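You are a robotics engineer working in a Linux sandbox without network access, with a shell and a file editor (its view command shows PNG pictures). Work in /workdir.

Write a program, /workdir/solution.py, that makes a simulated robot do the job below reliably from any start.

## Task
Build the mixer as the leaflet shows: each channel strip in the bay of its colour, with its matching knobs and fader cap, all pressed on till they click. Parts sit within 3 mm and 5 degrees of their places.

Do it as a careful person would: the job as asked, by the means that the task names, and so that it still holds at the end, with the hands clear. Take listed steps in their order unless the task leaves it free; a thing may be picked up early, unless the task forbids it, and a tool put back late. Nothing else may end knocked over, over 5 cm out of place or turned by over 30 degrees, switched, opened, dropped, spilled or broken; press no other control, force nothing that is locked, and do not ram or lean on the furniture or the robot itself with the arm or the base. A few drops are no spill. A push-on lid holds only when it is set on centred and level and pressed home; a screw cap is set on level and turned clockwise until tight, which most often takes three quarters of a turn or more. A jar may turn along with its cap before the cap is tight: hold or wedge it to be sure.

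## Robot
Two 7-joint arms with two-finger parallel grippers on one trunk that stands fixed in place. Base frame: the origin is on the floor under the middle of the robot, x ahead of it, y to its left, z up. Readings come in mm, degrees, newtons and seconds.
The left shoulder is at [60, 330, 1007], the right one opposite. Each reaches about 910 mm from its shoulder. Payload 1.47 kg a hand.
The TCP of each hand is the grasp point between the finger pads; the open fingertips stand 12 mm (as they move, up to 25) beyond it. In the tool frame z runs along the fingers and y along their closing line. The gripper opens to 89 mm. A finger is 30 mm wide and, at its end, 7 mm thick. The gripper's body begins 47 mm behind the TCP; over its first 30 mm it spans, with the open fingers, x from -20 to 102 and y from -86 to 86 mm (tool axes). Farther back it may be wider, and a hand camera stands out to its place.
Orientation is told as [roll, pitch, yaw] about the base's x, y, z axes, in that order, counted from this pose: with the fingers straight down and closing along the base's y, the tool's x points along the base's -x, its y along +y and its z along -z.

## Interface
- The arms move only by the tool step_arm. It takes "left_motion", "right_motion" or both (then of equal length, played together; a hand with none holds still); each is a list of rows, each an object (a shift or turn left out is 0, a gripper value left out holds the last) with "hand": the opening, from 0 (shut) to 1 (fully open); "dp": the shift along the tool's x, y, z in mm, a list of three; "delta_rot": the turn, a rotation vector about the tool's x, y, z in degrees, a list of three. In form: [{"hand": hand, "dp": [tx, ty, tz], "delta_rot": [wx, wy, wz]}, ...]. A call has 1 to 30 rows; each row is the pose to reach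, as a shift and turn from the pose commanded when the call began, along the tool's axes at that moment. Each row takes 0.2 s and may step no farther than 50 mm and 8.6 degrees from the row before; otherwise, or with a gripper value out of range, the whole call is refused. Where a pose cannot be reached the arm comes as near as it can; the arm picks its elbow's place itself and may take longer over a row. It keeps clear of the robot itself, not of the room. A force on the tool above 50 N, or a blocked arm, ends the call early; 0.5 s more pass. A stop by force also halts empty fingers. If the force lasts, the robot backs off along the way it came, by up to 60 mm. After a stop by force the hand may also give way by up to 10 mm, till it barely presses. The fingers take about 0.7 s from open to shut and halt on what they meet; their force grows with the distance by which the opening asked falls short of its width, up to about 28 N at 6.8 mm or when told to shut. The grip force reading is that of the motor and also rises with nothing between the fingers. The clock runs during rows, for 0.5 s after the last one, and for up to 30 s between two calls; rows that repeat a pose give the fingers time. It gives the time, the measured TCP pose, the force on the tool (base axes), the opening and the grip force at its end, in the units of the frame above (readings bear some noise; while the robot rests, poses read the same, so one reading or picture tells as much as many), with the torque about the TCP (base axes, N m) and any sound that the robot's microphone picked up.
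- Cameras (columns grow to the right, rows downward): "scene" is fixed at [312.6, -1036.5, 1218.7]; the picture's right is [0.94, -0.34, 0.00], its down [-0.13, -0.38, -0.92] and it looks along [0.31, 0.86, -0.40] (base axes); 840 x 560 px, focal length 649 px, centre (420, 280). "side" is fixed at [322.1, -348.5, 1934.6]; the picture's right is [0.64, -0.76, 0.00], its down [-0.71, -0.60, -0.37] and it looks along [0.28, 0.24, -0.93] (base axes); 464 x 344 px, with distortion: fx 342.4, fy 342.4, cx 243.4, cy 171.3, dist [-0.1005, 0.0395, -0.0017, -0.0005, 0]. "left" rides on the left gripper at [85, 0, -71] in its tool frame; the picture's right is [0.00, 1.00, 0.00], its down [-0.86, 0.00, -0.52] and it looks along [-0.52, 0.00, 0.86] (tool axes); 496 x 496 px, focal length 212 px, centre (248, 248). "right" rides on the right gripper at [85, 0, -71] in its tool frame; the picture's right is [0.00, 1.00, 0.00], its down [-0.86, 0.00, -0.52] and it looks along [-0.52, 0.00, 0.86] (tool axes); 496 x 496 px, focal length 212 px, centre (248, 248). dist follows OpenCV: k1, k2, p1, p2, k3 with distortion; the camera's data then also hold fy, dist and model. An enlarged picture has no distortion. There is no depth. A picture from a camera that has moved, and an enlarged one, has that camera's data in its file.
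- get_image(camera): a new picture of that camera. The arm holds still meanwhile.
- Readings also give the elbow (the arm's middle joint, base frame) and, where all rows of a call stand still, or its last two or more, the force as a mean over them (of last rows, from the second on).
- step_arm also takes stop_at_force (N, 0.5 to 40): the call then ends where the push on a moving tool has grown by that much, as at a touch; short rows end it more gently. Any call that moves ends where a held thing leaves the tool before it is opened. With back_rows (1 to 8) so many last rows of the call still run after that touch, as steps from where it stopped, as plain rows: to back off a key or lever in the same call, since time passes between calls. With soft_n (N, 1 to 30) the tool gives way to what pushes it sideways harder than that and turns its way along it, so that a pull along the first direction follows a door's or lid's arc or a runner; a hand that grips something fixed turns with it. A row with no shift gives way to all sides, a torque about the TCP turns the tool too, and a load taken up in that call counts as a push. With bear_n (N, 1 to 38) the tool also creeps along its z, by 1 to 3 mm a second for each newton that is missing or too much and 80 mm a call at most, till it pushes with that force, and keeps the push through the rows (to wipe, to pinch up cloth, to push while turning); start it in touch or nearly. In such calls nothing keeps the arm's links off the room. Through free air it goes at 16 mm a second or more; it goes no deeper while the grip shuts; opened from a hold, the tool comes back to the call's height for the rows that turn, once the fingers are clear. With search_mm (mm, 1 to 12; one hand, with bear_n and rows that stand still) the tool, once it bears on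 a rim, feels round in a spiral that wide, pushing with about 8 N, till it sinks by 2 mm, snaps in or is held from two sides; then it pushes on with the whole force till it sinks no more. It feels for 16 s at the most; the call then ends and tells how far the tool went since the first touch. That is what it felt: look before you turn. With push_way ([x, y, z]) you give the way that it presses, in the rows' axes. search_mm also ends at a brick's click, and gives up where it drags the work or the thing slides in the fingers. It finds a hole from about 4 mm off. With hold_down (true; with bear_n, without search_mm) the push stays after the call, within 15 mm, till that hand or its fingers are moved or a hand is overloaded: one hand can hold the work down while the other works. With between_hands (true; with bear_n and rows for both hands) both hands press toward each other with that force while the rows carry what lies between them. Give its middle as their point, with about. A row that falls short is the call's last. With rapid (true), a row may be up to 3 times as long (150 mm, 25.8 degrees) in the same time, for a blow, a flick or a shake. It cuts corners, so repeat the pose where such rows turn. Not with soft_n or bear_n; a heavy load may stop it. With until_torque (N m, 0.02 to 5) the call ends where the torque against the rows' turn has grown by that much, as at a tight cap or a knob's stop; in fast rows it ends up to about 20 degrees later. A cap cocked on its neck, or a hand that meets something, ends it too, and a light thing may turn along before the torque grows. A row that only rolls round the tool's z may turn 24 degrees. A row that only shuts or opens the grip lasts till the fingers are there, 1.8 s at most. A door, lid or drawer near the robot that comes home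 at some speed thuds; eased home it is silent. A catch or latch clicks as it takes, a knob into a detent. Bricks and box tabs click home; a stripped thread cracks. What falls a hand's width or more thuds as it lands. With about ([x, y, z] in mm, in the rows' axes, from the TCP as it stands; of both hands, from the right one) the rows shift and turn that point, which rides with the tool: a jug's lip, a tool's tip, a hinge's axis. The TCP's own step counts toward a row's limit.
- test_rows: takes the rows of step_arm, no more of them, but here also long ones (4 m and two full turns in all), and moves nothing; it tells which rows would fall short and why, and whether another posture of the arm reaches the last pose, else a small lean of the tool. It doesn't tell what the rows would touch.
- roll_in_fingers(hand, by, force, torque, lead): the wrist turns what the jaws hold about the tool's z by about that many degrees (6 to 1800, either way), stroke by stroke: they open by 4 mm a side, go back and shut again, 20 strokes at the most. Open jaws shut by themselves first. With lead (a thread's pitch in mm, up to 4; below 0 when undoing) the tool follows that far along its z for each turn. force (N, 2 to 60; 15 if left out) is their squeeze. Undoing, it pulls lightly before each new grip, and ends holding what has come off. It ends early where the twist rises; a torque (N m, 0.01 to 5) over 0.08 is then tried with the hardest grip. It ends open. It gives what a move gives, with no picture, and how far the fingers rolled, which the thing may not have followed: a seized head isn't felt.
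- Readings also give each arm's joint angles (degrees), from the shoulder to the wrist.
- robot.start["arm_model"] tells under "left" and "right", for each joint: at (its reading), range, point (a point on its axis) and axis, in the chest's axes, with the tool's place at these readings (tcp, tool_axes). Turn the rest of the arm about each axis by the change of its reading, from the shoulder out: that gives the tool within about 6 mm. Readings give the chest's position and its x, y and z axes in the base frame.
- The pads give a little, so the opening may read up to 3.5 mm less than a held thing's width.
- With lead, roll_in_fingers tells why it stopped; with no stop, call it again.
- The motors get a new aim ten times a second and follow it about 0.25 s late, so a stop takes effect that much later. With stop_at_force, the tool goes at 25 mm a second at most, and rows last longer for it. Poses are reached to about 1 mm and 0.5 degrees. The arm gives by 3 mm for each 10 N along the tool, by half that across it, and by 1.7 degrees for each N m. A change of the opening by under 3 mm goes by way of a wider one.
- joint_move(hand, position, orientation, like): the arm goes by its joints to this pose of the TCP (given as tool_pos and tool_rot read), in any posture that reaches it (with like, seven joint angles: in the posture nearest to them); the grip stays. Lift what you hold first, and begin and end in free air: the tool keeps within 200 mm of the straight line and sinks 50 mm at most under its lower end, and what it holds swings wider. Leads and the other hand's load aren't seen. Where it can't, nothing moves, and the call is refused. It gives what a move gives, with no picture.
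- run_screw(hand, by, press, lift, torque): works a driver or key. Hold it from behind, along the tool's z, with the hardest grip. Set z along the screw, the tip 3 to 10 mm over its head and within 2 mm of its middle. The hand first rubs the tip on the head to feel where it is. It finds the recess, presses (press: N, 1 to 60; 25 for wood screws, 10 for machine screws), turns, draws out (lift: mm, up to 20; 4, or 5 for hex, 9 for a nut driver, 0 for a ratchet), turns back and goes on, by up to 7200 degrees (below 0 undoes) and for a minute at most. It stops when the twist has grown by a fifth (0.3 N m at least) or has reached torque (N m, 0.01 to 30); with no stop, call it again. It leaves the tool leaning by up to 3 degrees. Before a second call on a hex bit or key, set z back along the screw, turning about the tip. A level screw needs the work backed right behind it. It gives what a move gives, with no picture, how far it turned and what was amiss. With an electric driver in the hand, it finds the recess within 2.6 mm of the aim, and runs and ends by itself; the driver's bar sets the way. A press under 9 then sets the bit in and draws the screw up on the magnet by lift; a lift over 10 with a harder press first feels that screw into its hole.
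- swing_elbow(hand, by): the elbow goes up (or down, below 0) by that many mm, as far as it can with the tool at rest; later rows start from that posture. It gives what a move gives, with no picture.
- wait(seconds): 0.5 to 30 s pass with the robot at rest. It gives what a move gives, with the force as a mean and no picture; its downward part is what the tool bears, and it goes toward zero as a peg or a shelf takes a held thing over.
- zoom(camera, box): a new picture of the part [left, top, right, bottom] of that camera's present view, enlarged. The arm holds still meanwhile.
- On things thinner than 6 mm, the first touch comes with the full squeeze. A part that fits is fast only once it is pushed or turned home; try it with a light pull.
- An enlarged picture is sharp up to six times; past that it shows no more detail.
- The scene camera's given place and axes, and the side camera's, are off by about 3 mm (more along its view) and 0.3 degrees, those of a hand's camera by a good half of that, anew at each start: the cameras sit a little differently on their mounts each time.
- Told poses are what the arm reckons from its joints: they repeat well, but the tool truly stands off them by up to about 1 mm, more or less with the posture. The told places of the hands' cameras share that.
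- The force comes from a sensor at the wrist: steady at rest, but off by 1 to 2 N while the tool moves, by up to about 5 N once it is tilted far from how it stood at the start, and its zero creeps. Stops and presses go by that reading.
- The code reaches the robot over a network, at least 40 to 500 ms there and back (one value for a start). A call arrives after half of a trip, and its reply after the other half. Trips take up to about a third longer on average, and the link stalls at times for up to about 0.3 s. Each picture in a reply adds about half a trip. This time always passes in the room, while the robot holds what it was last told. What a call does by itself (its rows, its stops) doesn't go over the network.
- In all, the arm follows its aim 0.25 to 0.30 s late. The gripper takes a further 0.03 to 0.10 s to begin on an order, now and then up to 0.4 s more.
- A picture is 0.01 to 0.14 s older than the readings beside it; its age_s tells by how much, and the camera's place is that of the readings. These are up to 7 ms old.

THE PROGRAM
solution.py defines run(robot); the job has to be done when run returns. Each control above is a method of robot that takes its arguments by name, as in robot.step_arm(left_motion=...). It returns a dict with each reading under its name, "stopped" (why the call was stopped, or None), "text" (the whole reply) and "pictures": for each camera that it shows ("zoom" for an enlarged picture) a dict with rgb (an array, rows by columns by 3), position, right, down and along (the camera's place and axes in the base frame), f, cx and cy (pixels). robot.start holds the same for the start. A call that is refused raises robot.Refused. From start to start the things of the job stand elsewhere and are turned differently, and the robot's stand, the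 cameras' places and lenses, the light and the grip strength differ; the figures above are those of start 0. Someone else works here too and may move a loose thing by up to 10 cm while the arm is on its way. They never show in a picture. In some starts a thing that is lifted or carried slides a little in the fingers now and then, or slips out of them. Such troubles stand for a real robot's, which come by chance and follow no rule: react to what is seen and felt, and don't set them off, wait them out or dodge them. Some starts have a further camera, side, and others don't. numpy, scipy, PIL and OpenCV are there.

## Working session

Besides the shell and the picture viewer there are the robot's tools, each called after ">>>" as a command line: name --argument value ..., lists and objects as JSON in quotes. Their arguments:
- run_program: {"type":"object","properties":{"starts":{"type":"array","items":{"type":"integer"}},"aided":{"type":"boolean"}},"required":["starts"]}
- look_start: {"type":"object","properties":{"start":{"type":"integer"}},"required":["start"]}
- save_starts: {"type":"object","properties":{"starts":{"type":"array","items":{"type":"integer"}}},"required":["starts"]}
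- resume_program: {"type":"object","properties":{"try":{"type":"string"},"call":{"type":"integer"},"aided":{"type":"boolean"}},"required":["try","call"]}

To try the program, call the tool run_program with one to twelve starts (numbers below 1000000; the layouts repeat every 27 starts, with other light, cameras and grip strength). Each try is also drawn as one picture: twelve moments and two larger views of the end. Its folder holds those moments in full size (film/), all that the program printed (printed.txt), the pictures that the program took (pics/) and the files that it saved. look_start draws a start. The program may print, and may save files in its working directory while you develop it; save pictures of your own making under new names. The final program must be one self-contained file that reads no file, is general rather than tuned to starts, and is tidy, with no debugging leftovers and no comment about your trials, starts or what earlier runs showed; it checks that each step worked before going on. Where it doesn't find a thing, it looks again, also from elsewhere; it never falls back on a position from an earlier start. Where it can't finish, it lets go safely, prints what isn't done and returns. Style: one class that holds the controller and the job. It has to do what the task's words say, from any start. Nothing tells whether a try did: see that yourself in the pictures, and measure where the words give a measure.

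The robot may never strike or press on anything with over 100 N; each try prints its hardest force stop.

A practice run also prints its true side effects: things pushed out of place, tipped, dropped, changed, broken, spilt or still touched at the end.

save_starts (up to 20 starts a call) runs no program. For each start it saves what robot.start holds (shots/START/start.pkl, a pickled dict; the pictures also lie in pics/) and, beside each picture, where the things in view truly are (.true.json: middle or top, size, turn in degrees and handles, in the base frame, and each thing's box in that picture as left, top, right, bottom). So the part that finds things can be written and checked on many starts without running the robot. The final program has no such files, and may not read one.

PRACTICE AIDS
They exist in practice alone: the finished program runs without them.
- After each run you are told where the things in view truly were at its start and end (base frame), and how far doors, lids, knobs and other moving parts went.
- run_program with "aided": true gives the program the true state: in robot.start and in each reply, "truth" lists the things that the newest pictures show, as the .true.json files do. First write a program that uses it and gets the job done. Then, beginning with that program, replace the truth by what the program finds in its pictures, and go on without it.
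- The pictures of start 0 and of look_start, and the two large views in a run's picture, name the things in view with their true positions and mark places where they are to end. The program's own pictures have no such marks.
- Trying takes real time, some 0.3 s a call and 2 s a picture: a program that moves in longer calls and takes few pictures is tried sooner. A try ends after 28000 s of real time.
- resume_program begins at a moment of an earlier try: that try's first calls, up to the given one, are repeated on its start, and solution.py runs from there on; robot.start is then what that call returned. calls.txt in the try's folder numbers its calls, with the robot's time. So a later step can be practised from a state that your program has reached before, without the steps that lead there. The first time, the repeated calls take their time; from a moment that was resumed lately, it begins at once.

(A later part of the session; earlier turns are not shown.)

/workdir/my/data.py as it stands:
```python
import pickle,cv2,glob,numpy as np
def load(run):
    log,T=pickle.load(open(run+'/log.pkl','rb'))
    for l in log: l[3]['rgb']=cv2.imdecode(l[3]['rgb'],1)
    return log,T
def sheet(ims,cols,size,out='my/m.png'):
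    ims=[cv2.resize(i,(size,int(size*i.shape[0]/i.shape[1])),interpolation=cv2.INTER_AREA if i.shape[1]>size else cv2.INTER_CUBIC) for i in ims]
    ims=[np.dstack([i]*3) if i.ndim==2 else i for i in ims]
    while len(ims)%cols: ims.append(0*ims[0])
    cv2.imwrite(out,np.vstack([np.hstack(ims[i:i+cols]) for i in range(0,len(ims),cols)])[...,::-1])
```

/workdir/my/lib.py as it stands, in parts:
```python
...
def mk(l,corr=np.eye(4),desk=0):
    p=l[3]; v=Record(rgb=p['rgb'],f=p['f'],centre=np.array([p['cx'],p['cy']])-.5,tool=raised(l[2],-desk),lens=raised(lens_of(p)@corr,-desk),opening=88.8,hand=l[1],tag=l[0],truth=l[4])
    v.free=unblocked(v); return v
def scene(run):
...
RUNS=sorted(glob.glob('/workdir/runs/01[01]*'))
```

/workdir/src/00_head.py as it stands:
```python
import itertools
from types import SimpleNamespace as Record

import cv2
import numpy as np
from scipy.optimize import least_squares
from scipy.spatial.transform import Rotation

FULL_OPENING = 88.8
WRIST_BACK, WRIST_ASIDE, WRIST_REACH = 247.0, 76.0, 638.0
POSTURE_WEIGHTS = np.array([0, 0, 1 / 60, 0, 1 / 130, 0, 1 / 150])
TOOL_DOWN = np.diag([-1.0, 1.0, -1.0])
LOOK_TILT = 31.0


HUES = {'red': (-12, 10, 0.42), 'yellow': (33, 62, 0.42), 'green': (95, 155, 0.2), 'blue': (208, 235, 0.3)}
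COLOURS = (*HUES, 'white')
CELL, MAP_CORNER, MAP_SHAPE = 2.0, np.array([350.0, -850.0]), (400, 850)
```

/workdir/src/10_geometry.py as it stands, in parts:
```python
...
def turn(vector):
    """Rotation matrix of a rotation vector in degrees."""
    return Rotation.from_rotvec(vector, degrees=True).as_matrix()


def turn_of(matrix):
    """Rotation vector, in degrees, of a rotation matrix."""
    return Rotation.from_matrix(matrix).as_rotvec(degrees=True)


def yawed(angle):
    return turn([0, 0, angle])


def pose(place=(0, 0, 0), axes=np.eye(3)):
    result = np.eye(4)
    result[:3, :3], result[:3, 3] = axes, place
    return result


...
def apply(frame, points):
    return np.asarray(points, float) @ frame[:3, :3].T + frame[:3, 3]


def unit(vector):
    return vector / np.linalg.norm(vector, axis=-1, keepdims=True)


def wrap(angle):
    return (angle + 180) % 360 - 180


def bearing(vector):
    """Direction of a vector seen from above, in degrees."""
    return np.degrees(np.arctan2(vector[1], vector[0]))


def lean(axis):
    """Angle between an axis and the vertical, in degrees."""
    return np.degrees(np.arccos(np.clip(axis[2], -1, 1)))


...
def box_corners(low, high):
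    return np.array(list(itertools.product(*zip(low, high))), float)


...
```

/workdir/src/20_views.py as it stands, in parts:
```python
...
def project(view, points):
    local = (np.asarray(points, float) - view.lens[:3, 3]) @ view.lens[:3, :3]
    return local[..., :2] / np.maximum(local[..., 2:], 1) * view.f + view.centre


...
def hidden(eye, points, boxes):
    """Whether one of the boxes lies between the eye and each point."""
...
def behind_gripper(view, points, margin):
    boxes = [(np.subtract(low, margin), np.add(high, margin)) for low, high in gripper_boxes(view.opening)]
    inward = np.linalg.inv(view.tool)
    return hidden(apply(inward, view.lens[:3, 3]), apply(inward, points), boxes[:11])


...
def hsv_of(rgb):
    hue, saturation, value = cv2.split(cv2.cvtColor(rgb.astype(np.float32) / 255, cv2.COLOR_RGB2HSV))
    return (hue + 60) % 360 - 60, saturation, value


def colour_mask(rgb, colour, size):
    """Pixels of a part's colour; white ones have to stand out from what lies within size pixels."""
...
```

View /workdir/my/m.png

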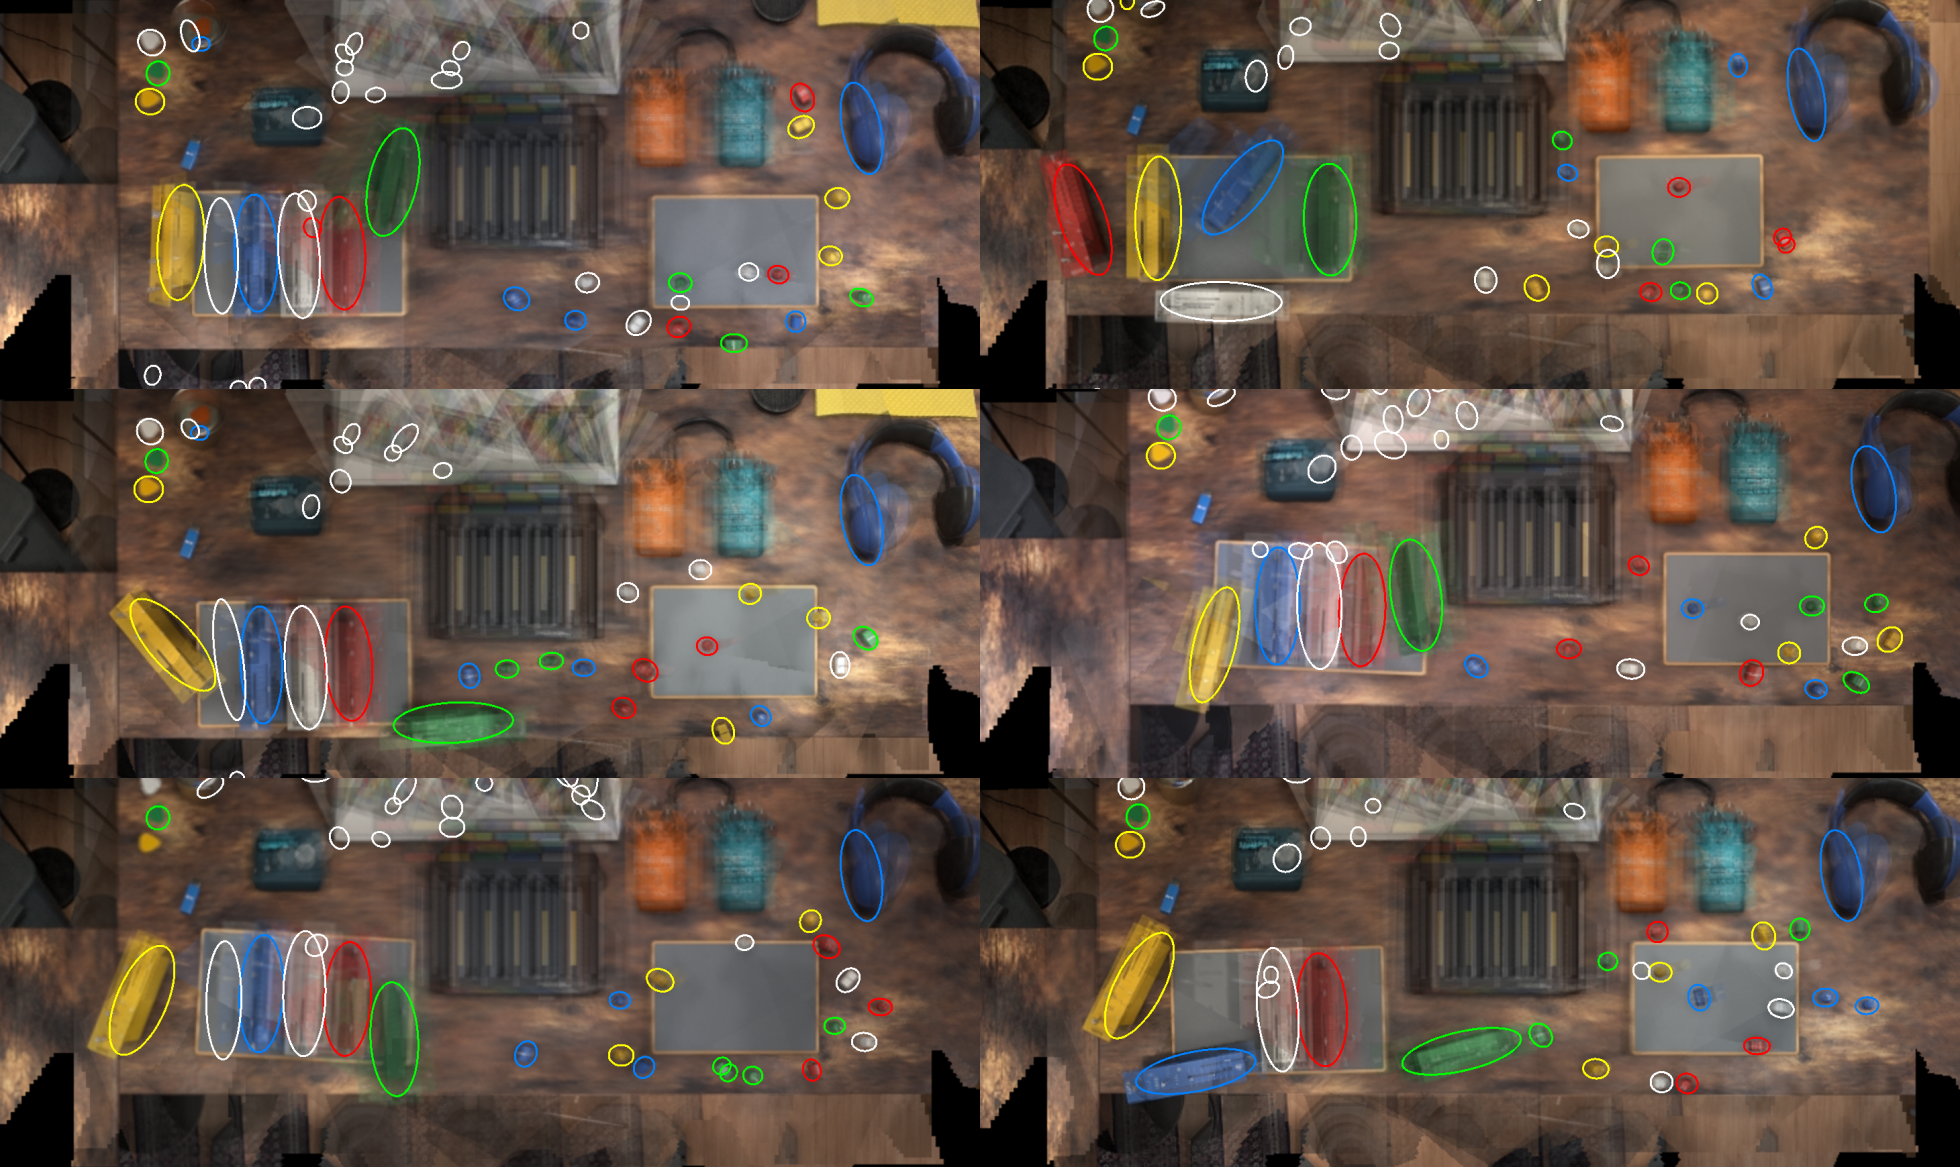

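```bash
cd /workdir && cat > src/30_fit.py <<'EOF'


# ---------------------------------------------------------------- models made of edges

def line(start, end, first, second, count, weight=1.0, inner=0.4):
    """Samples of a straight edge between two faces: point, direction, both normals, two weights.

    weight counts where the edge is an outline, inner where both of its faces are seen."""
    start, end = np.array(start, float), np.array(end, float)
    steps = (np.arange(count) + 0.5) / count
    return [(*(start + t * (end - start)), *unit(end - start), *first, *second, weight, inner) for t in steps]


def rectangle(low, high, z, counts, up=1, flat=False, **weights):
    """A level rectangle: the rim of a box's top or bottom, or if flat a marking on it."""
    corners = [(low[0], low[1], z), (high[0], low[1], z), (high[0], high[1], z), (low[0], high[1], z)]
    sides = [(0, -1, 0), (1, 0, 0), (0, 1, 0), (-1, 0, 0)]
    return [sample for k in range(4) for sample in
            line(corners[k], corners[(k + 1) % 4], (0, 0, up), (0, 0, up) if flat else sides[k],
                 counts[k % 2], **weights)]


def uprights(low, high, count):
    """The four upright edges of a box."""
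    return [sample for (x, a), (y, b) in itertools.product(((low[0], -1), (high[0], 1)), ((low[1], -1), (high[1], 1)))
            for sample in line((x, y, low[2]), (x, y, high[2]), (a, 0, 0), (0, b, 0), count)]


def slope(around, rise):
    """Normal of a round face, at an angle around its axis and an angle above the level."""
    return yawed(around) @ turn([0, -rise, 0])[:, 0]


def ring(radius, z, below, above, **weights):
    return [sample for around in range(0, 360, 15) for sample in
            line(yawed(around) @ (radius, -1, z), yawed(around) @ (radius, 1, z),
                 slope(around, below), slope(around, above), 1, **weights)]


def flank(low, high, count):
    """Outline samples of a cone's side, from one (radius, height) to another."""
    rise = bearing([high[1] - low[1], low[0] - high[0]])
    return [sample for around in range(0, 360, 15) for sample in
            line(yawed(around) @ (low[0], 0, low[1]), yawed(around) @ (high[0], 0, high[1]),
                 slope(around - 7.5, rise), slope(around + 7.5, rise), count, inner=0)]


def make_model(samples, boxes=()):
    table = np.array(samples, float)
    return Record(points=table[:, :3], directions=table[:, 3:6], first=table[:, 6:9], second=table[:, 9:12],
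                  outline=table[:, 12], inner=table[:, 13], boxes=[np.array(box, float) for box in boxes])


def knob_model(base=8.1, low=7.55, high=7.2, top=6.6, shoulder=7.5, height=8.5):
    return make_model(ring(base, -8.5, -90, 0) + flank((low, -4.5), (high, shoulder), 5)
                      + ring(high, shoulder, 2, 50, inner=0) + ring(top, height, 50, 90, inner=0.8))


def cap_model(x=12, y=7, tx=11.4, ty=6.4, tz=6.2, groove=3.5):
    return make_model(rectangle((-x, -y), (x, y), -6.5, (8, 5), up=-1) + uprights((-x, -y, -6.5), (x, y, groove), 4)
                      + rectangle((-tx, -ty), (tx, ty), tz, (8, 5), inner=0.6)
                      + rectangle((-0.65, -5.8), (0.65, 5.8), 6.5, (0, 5), flat=True, inner=1.2))


def strip_model():
    plate, body = ((-80, -20.6, 17), (80, 20.6, 20)), ((-72.5, -17, -17), (57.3, 17, 17))
    return make_model(rectangle(*plate, 20, (20, 8), inner=0.7) + rectangle(*plate, 17, (20, 8), up=-1, inner=0.2)
                      + rectangle((-71.7, -16.2), (56.5, 16.2), -16.2, (12, 6), up=-1, weight=0.6, inner=0.2)
                      + uprights((-72.5, -17, -14), (57.3, 17, 15), 5)
                      + rectangle((-64.5, -1.75), (-5, 1.75), 20, (10, 1), flat=True, inner=1), [plate, body])


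def frame_model(empty):
    """The bays' labels, the rims of the empty bays and the plates in the others."""
    samples = []
    for side, is_empty in zip(BAYS, empty):
        samples += rectangle((92, side - 18.7), (101.5, side + 18.7), 19, (2, 5), flat=True, inner=1)
        if is_empty:
            samples += rectangle((-65.75, side - 17.75), (65.75, side + 17.75), 0, (10, 4), flat=True, inner=1)
        else:
            samples += rectangle((-72.5, side - 20.6), (87.5, side + 20.6), 3, (10, 4), flat=True, inner=1)
    return make_model(samples)


# ---------------------------------------------------------------- fitting

def edge_image(view, colour):
    """Edge strength by direction (two layers, at double angle) and likeness to a colour."""
    level = cv2.GaussianBlur(np.log(view.rgb.astype(np.float32) + 20), (0, 0), 1.0)
    across, down = (cv2.Sobel(level, -1, *order) / 8 for order in ((1, 0), (0, 1)))
    hue, saturation, value = hsv_of(cv2.GaussianBlur(view.rgb, (0, 0), 1.0))
    if colour in HUES:
        low, high, least = HUES[colour]
        like = np.clip(np.minimum(hue - low, high - hue) / 4 + 0.5, 0, 1) * np.clip(3 * saturation / least - 2, 0, 1)
    else:
        like = np.clip(3.5 - 10 * saturation, 0, 1) * np.log(value + 0.1) / 0.7 + np.clip(0.3 - saturation, -1, 0) * 3
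    return np.dstack([np.sum(across ** 2 - down ** 2, 2), np.sum(2 * across * down, 2), like])


def sample_image(image, pixels):
    pixels = pixels.astype(np.float32)
    return np.concatenate([cv2.remap(image, pixels[k:k + 30000], None, cv2.INTER_LINEAR,
                                     borderMode=cv2.BORDER_REPLICATE) for k in range(0, len(pixels), 30000)])


def match_edges(model, poses, view, image, reach, coloured, blockers):
    """For each pose and sample: its lever, the direction across it, its weight, and the best edge near it."""
    axes, eye = poses[:, :3, :3].transpose(0, 2, 1), view.lens[:3, 3]
    levers = model.points @ axes
    points = levers + poses[:, None, :3, 3]
    own_eye = np.einsum('kij,kj->ki', axes, eye - poses[:, :3, 3])[:, None]
    first, second = (np.sum((own_eye - model.points) * normal, -1) > 0 for normal in (model.first, model.second))
    weights = np.where(first & second, model.inner, (first ^ second) * model.outline)
    pixels = project(view, points)
    weights *= np.all((pixels > 3) & (pixels < np.array(image.shape[1::-1]) - 4), -1)
    weights *= ~hidden(own_eye, model.points, [(low + 1, high - 1) for low, high in model.boxes])
    across = unit(np.cross(points - eye, model.directions @ axes))
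    across *= np.where(np.sum(across * ((model.first + model.second) @ axes), -1) < 0, -1, 1)[..., None]
    shown = np.nonzero(weights)
    covered = behind_gripper(view, points[shown], 0.7)
    for frame, boxes in blockers:
        covered |= hidden(apply(np.linalg.inv(frame), eye), apply(np.linalg.inv(frame), points[shown]), boxes)
    weights[shown] *= ~covered
    shown = np.nonzero(weights)
    offsets, strengths = np.zeros((2, *weights.shape))
    if len(shown[0]):
        per_mm = project(view, points[shown] + across[shown]) - pixels[shown]
        scale = np.median(np.linalg.norm(per_mm, axis=1))
        step = np.clip(reach * scale / 10, 0.7, 2.5) / scale
        gap = int(np.ceil(2.5 / scale / step))
        steps = step * np.arange(-int(reach / step) - gap, int(reach / step) + gap + 1)
        profile = sample_image(image, pixels[shown][:, None] + steps[:, None] * per_mm[:, None])
        along = project(view, points[shown] + (model.directions @ axes)[shown]) - pixels[shown]
        double = 2 * np.arctan2(along[:, 1:], along[:, :1]).astype(np.float32)
        energy = np.maximum(-profile[..., 0] * np.cos(double) - profile[..., 1] * np.sin(double), 1e-9)
        before, middle, after = (energy[:, gap + k:len(steps) - gap + k] for k in (-1, 0, 1))
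        strength = middle / (np.hypot(profile[..., 0], profile[..., 1])[:, gap:-gap] + 0.0005)
        strength *= (middle >= before) & (middle >= after)
        if coloured:
            fall = np.clip(2 * (profile[:, :-2 * gap, 2] - profile[:, 2 * gap:, 2]), 0, 1)
            strength = np.where((first ^ second)[shown][:, None], np.sqrt(strength) * (0.4 + 0.6 * fall), strength)
        best = np.arange(len(strength)), np.argmax(strength / (1 + (steps[gap:-gap] / reach) ** 2), 1)
        a, b, c = (np.sqrt(values[best]) for values in (before, middle, after))
        offsets[shown] = steps[gap:-gap][best[1]] + step * np.clip((c - a) / (4 * b - 2 * a - 2 * c + 1e-9), -0.5, 0.5)
        strengths[shown] = strength[best]
    return levers, across, weights, offsets, strengths


def fit(model, views, guesses, spread, reach, colour=None, axes=np.eye(3), blockers=()):
    """The pose, near one of the guesses, at which a model's edges lie best on the pictures' edges.

    spread tells how far the guesses may be off, along and about the axes. Returns the pose with
    its quality (the share of the edges that were found) and score (found less missing)."""
    images = [edge_image(view, colour) for view in views]
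    guesses = np.array(guesses).reshape(-1, 4, 4)
    poses = guesses.copy()
    both = np.kron(np.eye(2), axes)
    prior = both @ np.diag(np.append(spread[:3], np.radians(spread[3:])) ** -2.0) @ both.T
    reaches = [*np.geomspace(reach, 0.9, 7), 0.8, 0.8]
    for done, reach in enumerate(reaches, 1):
        matches = [match_edges(model, poses, view, image, reach, colour, blockers)
                   for view, image in zip(views, images)]
        levers, across, weights, offsets, strengths = (np.concatenate(part, 1) for part in zip(*matches))
        found = weights * strengths / (1 + (2 * offsets / reach) ** 2)
        scores = np.sum(found - 0.4 * weights, 1)
        if done == len(reaches):
            best = scores.argmax()
            return Record(pose=poses[best], score=scores[best] / len(views),
                          quality=found[best].sum() / max(weights[best].sum(), 10))
        trust = found / (1 + (2 * offsets / reach) ** 2) / (0.5 * reach) ** 2
        rows = np.concatenate([across, np.cross(levers, across)], -1)
        drift = np.hstack([poses[:, :3, 3] - guesses[:, :3, 3],
                           np.radians(turn_of(poses[:, :3, :3] @ guesses[:, :3, :3].transpose(0, 2, 1)))])
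        weighted = (rows * trust[..., None]).transpose(0, 2, 1)
        change = np.linalg.solve(weighted @ rows + prior, weighted @ offsets[..., None] - prior @ drift[..., None])
        poses[:, :3, 3] += change[:, :3, 0]
        poses[:, :3, :3] = turn(np.degrees(change[:, 3:, 0])) @ poses[:, :3, :3]
        if done > 1:
            keep = np.argsort(-scores)[:max(6, len(poses) // 3)]
            poses, guesses = poses[keep], guesses[keep]
EOF
cat >> src/00_head.py <<'EOF'
BAYS = (84, 42, 0, -42, -84)
EOF
cat >> my/lib.py <<'EOF'
def overlay(model,view,P,colour=None,crop=None,size=240,gamma=.75):
    lv,ac,w,off,st=[a[0] for a in match_edges(model,P[None],view,edge_image(view,colour),0.8,colour,())]
    uv=project(view,lv+P[:3,3]); im=(255*(view.rgb/255.)**gamma).astype(np.uint8); o=np.zeros(2); k=size/im.shape[1]
    if crop:
        r=int(crop*view.f/np.linalg.norm(P[:3,3]-view.lens[:3,3])); o=np.clip(project(view,P[:3,3]).astype(int)-r,0,max(0,496-2*r)); im=im[o[1]:o[1]+2*r,o[0]:o[0]+2*r]; k=size/im.shape[1]
    im=cv2.resize(im,(size,size),interpolation=cv2.INTER_CUBIC if k>1 else cv2.INTER_AREA)
    for p,ww,s,d in zip(uv,w,st,off):
        if ww>0: cv2.circle(im,tuple(int(a) for a in ((p-o+.5)*k-.5)*16),20,(0,255,255) if s/(1+(d/.4)**2)>.4 else (255,0,255),-1,cv2.LINE_AA,4)
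    return im
def colour_at(v,P):
    uv=project(v,P).astype(int); sub=v.rgb[uv[1]-25:uv[1]+25,uv[0]-25:uv[0]+25]
    return max(HUES,key=lambda c:colour_mask(sub,c,0).mean())
def pairs():
    for r in RUNS:
        V,T=scene(r); C=[v for v in V if v.tag=='close']
        for a,b in zip(C[::2],C[1::2]):
            P=np.array(a.truth['centre'])-[0,0,760]
            yield r[-9:],[a,b],a.truth,P,colour_at(a,P)
EOF
cat > my/t.py <<'EOF'
from lib import *
def guesses(kind,P):
    tips={'knob':[((0,0,0),360),((0,90,0),15),((180,0,0),360),((0,25,0),45)],
          'cap':[((0,0,0),15),((90,0,0),15),((0,90,0),15),((180,0,0),15),((0,25,0),15),((25,0,0),15)]}[kind]
    return [pose(P+[0,0,dz],yawed(a)@turn(t)) for t,s in tips for a in range(0,360,s) for dz in(-4,3)]
M={'knob':knob_model(),'cap':cap_model()}
rng=np.random.default_rng(0); ims=[];R=[]
for r,vs,t,P,c in pairs():
    if 'strip' in t['name']: continue
    kind='knob' if 'knob' in t['name'] else 'cap'; t0=time.time()
    P0=np.r_[P[:2]+rng.normal(0,1.5,2),12]
    F={k:fit(M[k],vs,guesses(k,P0),[5,5,6,25,25,25],4,c) for k in M}; f=F[kind]; o=F['cap' if kind=='knob' else 'knob']
    e=f.pose[:3,3]-P; tl=lean(f.pose[:3,2])
    R.append([*e,tl-t['tilt'],f.quality,o.quality,f.score,o.score,time.time()-t0,kind=='cap'])
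    if np.abs(e).max()>3.5 or abs(tl-t['tilt'])>3 or o.quality>f.quality-.15: print(r,c,kind,t['tilt'],np.array(R[-1]))
    if t['tilt']>3 and len(ims)<24: ims+=[overlay(M[kind],v,f.pose,c,20) for v in vs]
R=np.array(R)
for k in(0,1): print(len(R[R[:,-1]==k]),'\n',np.percentile(R[R[:,-1]==k],[0,10,50,90,100],axis=0))
sheet(ims,8,240)
EOF
python3 my/t.py
```

```text
0_start19 blue knob 0 [-0.79  1.79  1.17  4.7   0.64  0.44 12.42  1.98  0.35  0.  ]
0_start19 yellow knob 0 [-0.94  1.17  1.67  4.26  0.66  0.44 14.09  1.69  0.36  0.  ]
0_start19 green knob 0 [-1.5   0.89  1.36  3.73  0.64  0.45 12.69  2.59  0.37  0.  ]
0_start19 yellow knob 0 [-1.61  1.55  1.31  4.25  0.65  0.43 13.26  1.23  0.38  0.  ]
_start113 yellow knob 0 [ 1.45 -1.15  1.56  6.95  0.62  0.43 11.93  1.6   0.35  0.  ]
_start113 green knob 0 [ 2.16 -1.1   2.12 11.95  0.55  0.33  8.07 -3.29  0.35  0.  ]
_start113 yellow knob 0 [ 1.41 -1.79  1.22  6.94  0.63  0.41 12.11  0.46  0.35  0.  ]
_start113 blue knob 0 [ 2.1  -1.33  1.4   5.48  0.64  0.41 12.78  0.37  0.33  0.  ]
_start129 red knob 0 [ 2.82 -0.45  0.84  3.96  0.63  0.4  11.95  0.04  0.35  0.  ]
_start129 green knob 0 [ 1.81 -1.18  1.08  4.02  0.64  0.41 12.44  0.69  0.33  0.  ]
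_start129 yellow knob 0 [ 2.32 -0.49  0.94  5.51  0.63  0.42 12.37  0.87  0.34  0.  ]
_start129 green knob 0 [ 2.33  0.02  0.7   4.98  0.63  0.4  12.14 -0.22  0.36  0.  ]
_start129 blue knob 0 [ 2.17 -0.3   1.33  6.12  0.61  0.31 11.21 -3.83  0.36  0.  ]
1_start22 green knob 0 [-0.63 -0.05  1.14  5.16  0.68  0.45 14.93  2.31  0.36  0.  ]
1_start22 blue knob 0 [-0.05 -0.08  0.57  5.43  0.63  0.42 12.14  0.82  0.35  0.  ]
1_start22 red knob 0 [-0.2   0.34  0.55  5.01  0.59  0.42 10.22  0.92  0.35  0.  ]
1_start28 blue knob 0 [-1.22  1.03  1.33  4.97  0.66  0.43 13.7   1.28  0.35  0.  ]
1_start28 green cap 0 [ 0.41  0.75  1.01  7.79  0.67  0.43 14.99  1.39  0.37  1.  ]
1_start28 blue knob 0 [-0.45  0.8   1.06  4.19  0.64  0.43 12.75  1.4   0.37  0.  ]
1_start28 green knob 0 [-0.48  1.44  0.92  4.7   0.64  0.44 12.59  1.7   0.36  0.  ]
1_start28 red knob 0 [-0.5   0.85  1.46  3.52  0.63  0.4  12.06  0.12  0.36  0.  ]
1_start35 blue knob 0 [-0.19 -1.33  1.49  4.74  0.65  0.44 13.07  1.89  0.36  0.  ]
1_start35 green knob 0 [-0.23 -1.58  1.56  4.27  0.64  0.44 12.49  1.95  0.35  0.  ]
1_start50 green knob 90 [-1.74 -1.87 -0.17 -3.9   0.62  0.35  8.64 -2.48  0.35  0.  ]
1_start50 yellow knob 0 [-1.69 -1.58  0.96  4.29  0.66  0.43 13.5   1.41  0.36  0.  ]
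1_start50 blue knob 0 [-1.36 -1.57  1.16  4.56  0.66  0.43 13.7   1.52  0.36  0.  ]
1_start50 red knob 0 [-1.87 -1.78  1.07  3.13  0.65  0.44 13.34  1.77  0.36  0.  ]
1_start50 blue knob 0 [-1.56 -1.24  1.    4.77  0.63  0.43 12.4   1.28  0.35  0.  ]
1_start50 yellow knob 0 [-1.77 -2.01  0.99  4.36  0.66  0.44 13.81  1.71  0.35  0.  ]
1_start57 red knob 0 [-1.51 -1.68  1.15  4.97  0.62  0.46 11.73  2.84  0.34  0.  ]
1_start57 green knob 0 [-0.94 -1.1   0.98  4.65  0.67  0.42 14.22  0.95  0.35  0.  ]
1_start57 blue knob 0 [-1.4  -1.45  1.2   4.84  0.66  0.44 13.43  1.87  0.35  0.  ]
1_start57 red knob 0 [-1.56 -0.2   0.88  4.27  0.62  0.47 11.88  3.24  0.36  0.  ]
1_start57 blue knob 0 [-1.86 -0.63  1.23  5.02  0.64  0.44 12.19  1.91  0.34  0.  ]
1_start65 green knob 0 [-1.23  1.57  0.83  5.39  0.63  0.41 11.96  0.28  0.32  0.  ]
1_start65 yellow knob 0 [-1.07  1.8   1.64  4.71  0.61  0.39 10.98 -0.54  0.31  0.  ]
1_start65 red knob 0 [-1.32  1.35  1.15  5.06  0.64  0.41 12.65  0.45  0.32  0.  ]
1_start65 yellow knob 0 [-1.86  1.01  1.26  5.44  0.63  0.42 12.31  1.06  0.33  0.  ]
11_start7 blue knob 0 [-2.38 -1.01  1.38  4.5   0.65  0.44 13.21  1.97  0.32  0.  ]
11_start7 green knob 0 [-1.49 -0.61  1.11  4.91  0.64  0.43 12.43  1.41  0.32  0.  ]
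11_start7 red knob 0 [-1.88 -1.16  1.35  5.01  0.63  0.42 12.45  0.85  0.32  0.  ]
11_start7 red knob 0 [-1.87 -0.17  1.6   6.18  0.64  0.44 12.57  1.91  0.32  0.  ]
1_start80 blue knob 0 [  1.86   0.01  -1.78 175.98   0.35   0.31  -1.78  -5.14   0.32   0.  ]
1_start80 green knob 0 [ 2.25  1.06  2.22  4.8   0.62  0.36 11.54 -2.04  0.32  0.  ]
1_start80 red knob 0 [ 2.75  0.72  2.74  6.44  0.62  0.32 11.35 -3.43  0.32  0.  ]
1_start85 yellow knob 0 [ 0.49 -1.59  0.77  4.34  0.63  0.44 12.22  1.7   0.31  0.  ]
1_start85 red knob 0 [ 0.04 -1.94  1.14  5.13  0.64  0.44 12.83  2.09  0.32  0.  ]
1_start85 yellow knob 0 [ 0.32 -1.53  0.75  4.53  0.62  0.43 11.7   1.5   0.32  0.  ]
1_start85 green knob 0 [ 0.32 -1.66  0.73  2.41  0.57  0.46  8.72  2.89  0.31  0.  ]
1_start85 blue knob 0 [ 0.37 -2.04  1.14  4.2   0.63  0.42 12.18  0.73  0.32  0.  ]
1_start85 red knob 0 [-0.   -2.21  1.37  4.88  0.64  0.46 12.86  2.76  0.31  0.  ]
1_start94 green knob 0 [0.23 2.01 0.58 3.   0.58 0.45 9.78 2.31 0.31 0.  ]
1_start94 yellow knob 0 [ 0.25  1.71  1.41  3.86  0.66  0.46 13.9   2.8   0.32  0.  ]
1_start94 red knob 0 [-0.33  2.73  1.4   4.11  0.64  0.41 12.39  0.41  0.3   0.  ]
65 
 [[ -2.38  -2.21  -1.78  -3.9    0.35   0.31  -1.78  -5.14   0.3    0.  ]
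 [ -1.84  -1.78   0.29  -0.15   0.6    0.35   9.96  -2.22   0.31   0.  ]
 [ -0.33  -0.49   1.14   4.53   0.64   0.43  12.4    1.26   0.35   0.  ]
 [  2.17   1.62   1.56   5.88   0.68   0.45  13.83   2.44   0.36   0.  ]
 [  2.82   2.73   2.74 175.98   0.76   0.47  16.01   3.24   0.38   0.  ]]
26 
 [[-1.48 -1.98 -0.68 -2.88  0.67  0.28 14.99 -4.67  0.3   1.  ]
 [-1.06 -1.34 -0.12 -0.16  0.75  0.31 19.25 -3.39  0.32  1.  ]
 [-0.01  0.84  0.76  0.63  0.83  0.4  23.66 -0.14  0.35  1.  ]
 [ 2.25  1.92  1.54  1.54  0.88  0.47 26.63  3.13  0.37  1.  ]
 [ 2.78  2.17  1.91  7.79  0.9   0.56 27.88  6.57  0.37  1.  ]]
```

```bash
cd /workdir && cat > my/t2.py <<'EOF'
from lib import *
M={'knob':knob_model(),'cap':cap_model()}
ims=[]
for i,(r,vs,t,P,c) in enumerate(pairs()):
    if 'strip' in t['name']: continue
    kind='knob' if 'knob' in t['name'] else 'cap'
    if t['tilt']==0 and (i%23==5 or (r=='1_start80' and c=='blue' and kind=='knob')) and len(ims)<12:
        f=fit(M[kind],vs,[pose(P,yawed(t['yaw']+90))],[5,5,6,.01,.01,5],3,c); print(r,f.quality,f.pose[:3,3]-P)
        ims+=[overlay(M[kind],v,f.pose,c,16,400) for v in vs]
sheet(ims,4,400)
EOF
python3 my/t2.py
```

```text
0_start19 0.6029863332490464 [-0.82  2.02  1.23]
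1_start35 0.8189173632061455 [ 0.04 -1.32  1.16]
1_start65 0.5638418658813434 [-1.04  1.74  0.74]
1_start80 0.577486955201548 [2.41 0.55 2.  ]
1_start80 0.38910239692258247 [-0.99 -0.23  1.59]
```

View /workdir/my/m.png

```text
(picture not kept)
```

```bash
cd /workdir && cat > my/t2.py <<'EOF'
from lib import *
import lib
def guesses(kind,P):
    tips={'knob':[((0,0,0),360),((0,90,0),15),((180,0,0),360),((0,25,0),45)],
          'cap':[((0,0,0),15),((90,0,0),15),((0,90,0),15),((180,0,0),15),((0,25,0),15),((25,0,0),15)]}[kind]
    return [pose(P+[0,0,dz],yawed(a)@turn(t)) for t,s in tips for a in range(0,360,s) for dz in(-4,3)]
D={'knob':[],'cap':[]}
par={'knob':dict(base=8.5,low=7.7,high=7.4,top=7.0,shoulder=7.5,height=8.5),'cap':dict(x=12,y=7,tx=11.4,ty=6.4,tz=6.2,groove=3.5)}
fn={'knob':knob_model,'cap':cap_model}
for i,(r,vs,t,P,c) in enumerate(pairs()):
    if 'strip' in t['name']: continue
    kind='knob' if 'knob' in t['name'] else 'cap'
    if kind=='knob' and t['tilt']==0 and i%3: continue
    f=fit(fn[kind](**par[kind]),vs,guesses(kind,P),[5,5,6,25,25,25],5,c)
    if t['tilt']==0: f.pose[:3,:3]=yawed(bearing(f.pose[:3,0]))
    D[kind].append([vs,[edge_image(v,c) for v in vs],f.pose,t['tilt'],c])
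for kind in D:
  names=list(par[kind])
  for it in range(4):
    # joint Gauss-Newton: shape parameters shared, pose free (tilt held for upright ones)
    m0=fn[kind](**par[kind]); ms=[fn[kind](**{**par[kind],n:par[kind][n]+.01}) for n in names]
    H=np.eye(len(names))*3.; g=np.zeros(len(names)); q=[];loc=[]
    for d in D[kind]:
        vs,ims,P,tilt,c=d; A=[];B=[];y=[];w=[]
        for v,im in zip(vs,ims):
            lv,ac,wt,off,st=[a[0] for a in match_edges(m0,P[None],v,im,1.0,c,())]
            A.append(np.c_[ac,np.cross(lv,ac)]); B.append(np.stack([(((m.points-m0.points)@P[:3,:3].T)*ac).sum(1)/.01 for m in ms],1)); y.append(off); w.append(wt*st/(1+(off/.35)**2)**2)
            q.append((wt*st/(1+(off/.4)**2)).sum()/wt.sum())
        A,B,y,w=map(np.concatenate,(A,B,y,w)); Hp=A.T@(A*w[:,None])+np.diag([.01]*3+[1e6 if tilt==0 else 1]*2+[1]); X=np.linalg.solve(Hp,(A*w[:,None]).T@np.c_[B,y])
        Br=B-A@X[:,:-1]; H+=Br.T@(Br*w[:,None]); g+=Br.T@(w*y); loc.append(X)
    dp=np.linalg.solve(H,g)
    for n,x in zip(names,dp): par[kind][n]+=x
    for d,X in zip(D[kind],loc):
        x=X[:,-1]-X[:,:-1]@dp; d[2]=pose(d[2][:3,3]+x[:3],turn(np.degrees(x[3:]))@d[2][:3,:3])
    print(kind,round(np.mean(q),3),{k:round(float(v),2) for k,v in par[kind].items()})
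EOF
python3 my/t2.py
```

```text
knob 0.807 {'base': 8.48, 'low': 7.91, 'high': 7.47, 'top': 7.02, 'shoulder': 7.64, 'height': 8.57}
knob 0.835 {'base': 8.46, 'low': 7.99, 'high': 7.51, 'top': 7.03, 'shoulder': 7.68, 'height': 8.6}
knob 0.841 {'base': 8.45, 'low': 8.02, 'high': 7.52, 'top': 7.03, 'shoulder': 7.7, 'height': 8.62}
knob 0.844 {'base': 8.45, 'low': 8.03, 'high': 7.53, 'top': 7.03, 'shoulder': 7.69, 'height': 8.62}
cap 0.803 {'x': 11.94, 'y': 6.97, 'tx': 11.45, 'ty': 6.48, 'tz': 6.31, 'groove': 3.5}
cap 0.822 {'x': 11.92, 'y': 6.95, 'tx': 11.47, 'ty': 6.5, 'tz': 6.34, 'groove': 3.5}
cap 0.824 {'x': 11.91, 'y': 6.94, 'tx': 11.49, 'ty': 6.51, 'tz': 6.35, 'groove': 3.5}
cap 0.825 {'x': 11.91, 'y': 6.94, 'tx': 11.49, 'ty': 6.52, 'tz': 6.35, 'groove': 3.5}
```

```bash
cd /workdir && python3 - <<'EOF'
s=open('src/30_fit.py').read()
a=s.index('def knob_model'); b=s.index('def strip_model')
s=s[:a]+'''def knob_model():
    return make_model(ring(8.45, -8.5, -90, 0) + flank((7.95, -4), (7.5, 7.7), 5)
                      + ring(7.5, 7.7, 2, 50, inner=0) + ring(7.03, 8.6, 50, 90, inner=0.8))


def cap_model():
    body = (-11.95, -6.95, -6.5), (11.95, 6.95, 3.5)
    return make_model(rectangle(*body, -6.5, (8, 5), up=-1) + uprights(*body, 4)
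                      + rectangle((-11.5, -6.5), (11.5, 6.5), 6.35, (8, 5), inner=0.6)
                      + rectangle((-0.65, -5.8), (0.65, 5.8), 6.5, (0, 5), flat=True, inner=1.2))


'''+s[b:]
open('src/30_fit.py','w').write(s)
EOF
cat > my/t.py <<'EOF'
from lib import *
def guesses(kind,P,yaw=0):
    if kind=='strip':
        return [pose(P+[0,0,dz]+yawed(yaw)@[dx,0,0],yawed(yaw+a)@turn(t)) for t in[(0,0,0),(0,6,0),(0,-6,0),(20,0,0),(-20,0,0),(85,0,0),(-85,0,0)] for a in(0,180) for dz in(-6,4) for dx in(-8,8)]
    tips={'knob':[((0,0,0),360),((0,90,0),15),((180,0,0),360),((0,25,0),45)],
          'cap':[((0,0,0),15),((90,0,0),15),((0,90,0),15),((180,0,0),15),((0,25,0),15),((25,0,0),15)]}[kind]
    return [pose(P+[0,0,dz],yawed(a)@turn(t)) for t,s in tips for a in range(0,360,s) for dz in(-4,3)]
M={'knob':knob_model(),'cap':cap_model(),'strip':strip_model()}
rng=np.random.default_rng(0); ims=[];R=[]
for r,vs,t,P,c in pairs():
    t0=time.time()
    if 'strip' in t['name']:
        P0=np.r_[P[:2]+rng.normal(0,5,2),24]
        f=fit(M['strip'],vs,guesses('strip',P0,t['yaw']+90+rng.normal(0,4)),[15,15,10,15,15,15],14,c)
        e=apply(f.pose,[0,0,8])-P; print(r,c,t['tilt'],e,round(lean(f.pose[:3,2]),1),round(wrap(bearing(f.pose[:3,0])-t['yaw']-90),1),round(f.quality,2),round(time.time()-t0,2))
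        if t['tilt']>5 and len(ims)<8: ims+=[overlay(M['strip'],v,f.pose,c,None,480) for v in vs]
        continue
    kind='knob' if 'knob' in t['name'] else 'cap'
    P0=np.r_[P[:2]+rng.normal(0,1.5,2),12]
    F={k:fit(M[k],vs,guesses(k,P0),[5,5,6,25,25,25],6,c) for k in('knob','cap')}; f=F[kind]; o=F['cap' if kind=='knob' else 'knob']
    e=f.pose[:3,3]-P; tl=lean(f.pose[:3,2])
    R.append([*e,tl-t['tilt'],f.quality,o.quality,f.score,o.score,time.time()-t0,kind=='cap'])
    if np.abs(e).max()>3.5 or abs(tl-t['tilt'])>3 or o.quality>f.quality-.15: print(r,c,kind,t['tilt'],np.array(R[-1]))
R=np.array(R)
for k in(0,1): print(len(R[R[:,-1]==k]),'\n',np.percentile(R[R[:,-1]==k],[0,10,50,90,100],axis=0))
sheet(ims,4,480)
EOF
python3 my/t.py
```

```text
0_start19 yellow 84 [ 1.   -0.1   0.01] 84.3 0.4 0.68 0.18
0_start19 blue 0 [ 1.17  0.13 -0.58] 0.3 -0.5 0.7 0.17
_start113 yellow 22 [-1.31 -1.67 -0.01] 23.7 0.1 0.74 0.16
_start113 green 7 [-1.19 -0.09 -1.05] 7.1 -0.4 0.66 0.16
_start129 yellow 0 [ 0.78 -0.25  0.4 ] 0.4 -0.0 0.72 0.17
_start129 red 0 [0.73 0.06 0.45] 0.3 -0.1 0.67 0.17
1_start22 yellow 6 [-0.42 -0.35 -0.29] 5.7 0.1 0.68 0.16
1_start22 green 4 [-1.07  0.12 -0.29] 4.1 -0.2 0.67 0.15
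1_start28 green 0 [0.91 1.87 0.27] 0.3 0.4 0.67 0.15
1_start28 yellow 0 [1.1  1.35 0.13] 0.3 -0.5 0.68 0.15
1_start35 green 0 [-0.31 -0.49 -0.5 ] 0.3 0.2 0.7 0.18
1_start35 blue 0 [-0.07 -0.85 -0.15] 0.5 -0.1 0.64 0.18
1_start50 blue 0 [ 0.14  0.42 -0.84] 0.8 0.6 0.67 0.15
1_start50 yellow 0 [ 0.14 -0.18 -0.66] 0.3 -0.4 0.75 0.14
1_start50 green knob 90 [-1.9  -2.06 -0.74 -3.76  0.61  0.33  8.13 -3.15  0.35  0.  ]
1_start57 green 5 [-0.28  0.67 -0.37] 4.8 0.6 0.68 0.16
1_start57 yellow 5 [-0.39  1.24 -0.9 ] 5.1 0.4 0.72 0.17
1_start57 green cap 0 [-0.49 -1.25  0.36  3.59  0.8   0.39 22.2  -0.35  0.35  1.  ]
1_start65 yellow 4 [0.54 1.63 0.14] 4.5 -0.3 0.68 0.17
1_start65 red 0 [ 0.23  0.59 -0.15] 0.1 -0.2 0.67 0.17
11_start7 yellow 6 [-0.05  0.06  0.16] 6.0 -0.2 0.77 0.17
11_start7 blue 0 [ 0.01 -0.28 -0.45] 0.2 0.0 0.66 0.17
1_start80 yellow 8 [-1.37 -0.2   0.13] 8.3 -0.6 0.66 0.16
1_start80 green 0 [-0.23  1.09 -0.47] 0.2 -0.0 0.69 0.16
1_start85 blue 0 [-0.28  0.03 -0.91] 0.4 0.4 0.68 0.17
1_start85 yellow 0 [-0.6  -0.41 -0.48] 0.8 -0.4 0.71 0.17
1_start94 yellow 5 [-0.09 -0.21 -0.41] 4.7 0.2 0.7 0.16
1_start94 red 0 [0.03 0.07 0.09] 0.2 -0.1 0.67 0.17
65 
 [[-2.18 -2.26 -0.74 -3.76  0.61  0.33  8.13 -3.15  0.33  0.  ]
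 [-1.54 -1.93 -0.25  0.03  0.79  0.4  18.39 -0.15  0.35  0.  ]
 [-0.05 -0.7   0.28  0.12  0.91  0.43 26.97  1.43  0.38  0.  ]
 [ 2.49  1.77  0.74  0.24  0.94  0.46 28.85  2.69  0.4   0.  ]
 [ 3.02  2.95  1.62  0.49  0.96  0.48 29.14  3.64  0.43  0.  ]]
26 
 [[-1.5  -2.01 -0.64 -0.1   0.76  0.32 19.86 -3.37  0.34  1.  ]
 [-1.05 -1.34 -0.07  0.11  0.77  0.33 20.27 -2.69  0.35  1.  ]
 [-0.09  0.96  0.57  0.56  0.85  0.39 24.89 -0.55  0.38  1.  ]
 [ 2.28  1.92  1.4   1.44  0.9   0.45 27.74  1.84  0.4   1.  ]
 [ 2.72  2.18  1.7   3.59  0.92  0.54 29.02  5.96  0.43  1.  ]]
```

```bash
cd /workdir && cat > my/t2.py <<'EOF'
from lib import *
M=knob_model()
for r in RUNS:
    L,T=load(r); C=pickle.load(open(r+'/cal.pkl','rb')); out=[]
    cl=[l for l in L if l[0]=='close']
    for corr in(np.eye(4),C['right'][0]):
        E=[]
        for a,b in zip(cl[::2],cl[1::2]):
            t=a[4]
            if 'knob' not in t['name'] or t['tilt']: continue
            vs=[mk(l,corr,760) for l in(a,b)]; P=np.array(t['centre'])-[0,0,760]
            f=fit(M,vs,[pose(P+d) for d in box_corners([-2]*3,[2]*3)],[5,5,6,.1,.1,1],5,colour_at(vs[0],P)); E.append([*(f.pose[:3,3]-P),f.quality])
        out+=[np.mean(E,0),np.std(E,0)[:3]]
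    print(r[-9:],*out,C['right'][0][:3,3],round(C['right'][1],1))
EOF
python3 my/t2.py
```

```text
0_start19 [-0.37  0.95  2.05  0.88] [0.32 0.29 0.19] [-0.95  1.55  2.03  0.93] [0.35 0.33 0.19] [-0.78  1.37  0.24] 761.4
_start113 [ 1.84 -0.52 -0.86  0.86] [0.33 0.28 0.22] [ 1.95 -1.85  0.64  0.91] [0.33 0.32 0.22] [ 0.71 -0.23 -1.49] 760.2
_start129 [ 2.03 -2.33 -2.23  0.84] [0.31 0.23 0.19] [ 2.52 -0.61  2.01  0.88] [0.34 0.21 0.2 ] [-1.93  0.55 -3.89] 761.9
1_start22 [-2.18 -1.5   3.57  0.71] [0.23 0.32 0.4 ] [-0.02  0.15  3.51  0.9 ] [0.28 0.12 0.38] [-1.34 -1.83  0.23] 763.5
1_start28 [0.22 2.88 1.63 0.91] [0.39 0.17 0.2 ] [-0.48  1.14  0.76  0.93] [0.21 0.08 0.21] [-0.16  0.39  0.84] 760.3
1_start35 [ 1.03 -3.22  2.37  0.68] [0.17 0.34 0.28] [ 0.07 -1.67  0.31  0.91] [0.04 0.13 0.09] [-1.09  0.9   2.16] 759.7
1_start50 [ 0.22 -1.66 -0.78  0.78] [0.2  0.32 0.09] [-1.49 -1.89  0.5   0.93] [0.15 0.19 0.08] [ 0.3   2.07 -1.16] 760.3
1_start57 [-0.38 -1.01 -0.43  0.9 ] [0.34 0.29 0.13] [-1.19 -0.81  0.07  0.9 ] [0.33 0.34 0.12] [-0.17  0.97 -0.44] 759.8
1_start65 [-3.    3.86  1.7   0.91] [0.47 0.58 0.29] [-1.28  1.66  1.06  0.91] [0.23 0.27 0.29] [ 1.32 -1.5   0.85] 760.7
11_start7 [-2.91  2.15  4.95  0.77] [0.11 0.3  0.14] [-1.64 -0.95  0.94  0.92] [0.32 0.33 0.17] [3.29 0.02 4.16] 760.5
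1_start80 [ 0.53  2.13 -1.26  0.85] [0.15 0.42 0.14] [2.72 1.04 1.38 0.83] [0.22 0.41 0.15] [ 0.8  -2.62 -2.82] 760.0
1_start85 [ 1.88 -1.27  2.51  0.88] [0.25 0.37 0.17] [ 0.44 -1.84  1.37  0.88] [0.18 0.17 0.17] [0.23 1.17 1.03] 761.2
1_start94 [1.31 2.66 2.29 0.81] [0.28 0.59 0.22] [0.26 2.3  0.61 0.87] [0.23 0.49 0.25] [1.27 1.67 1.91] 760.2
```

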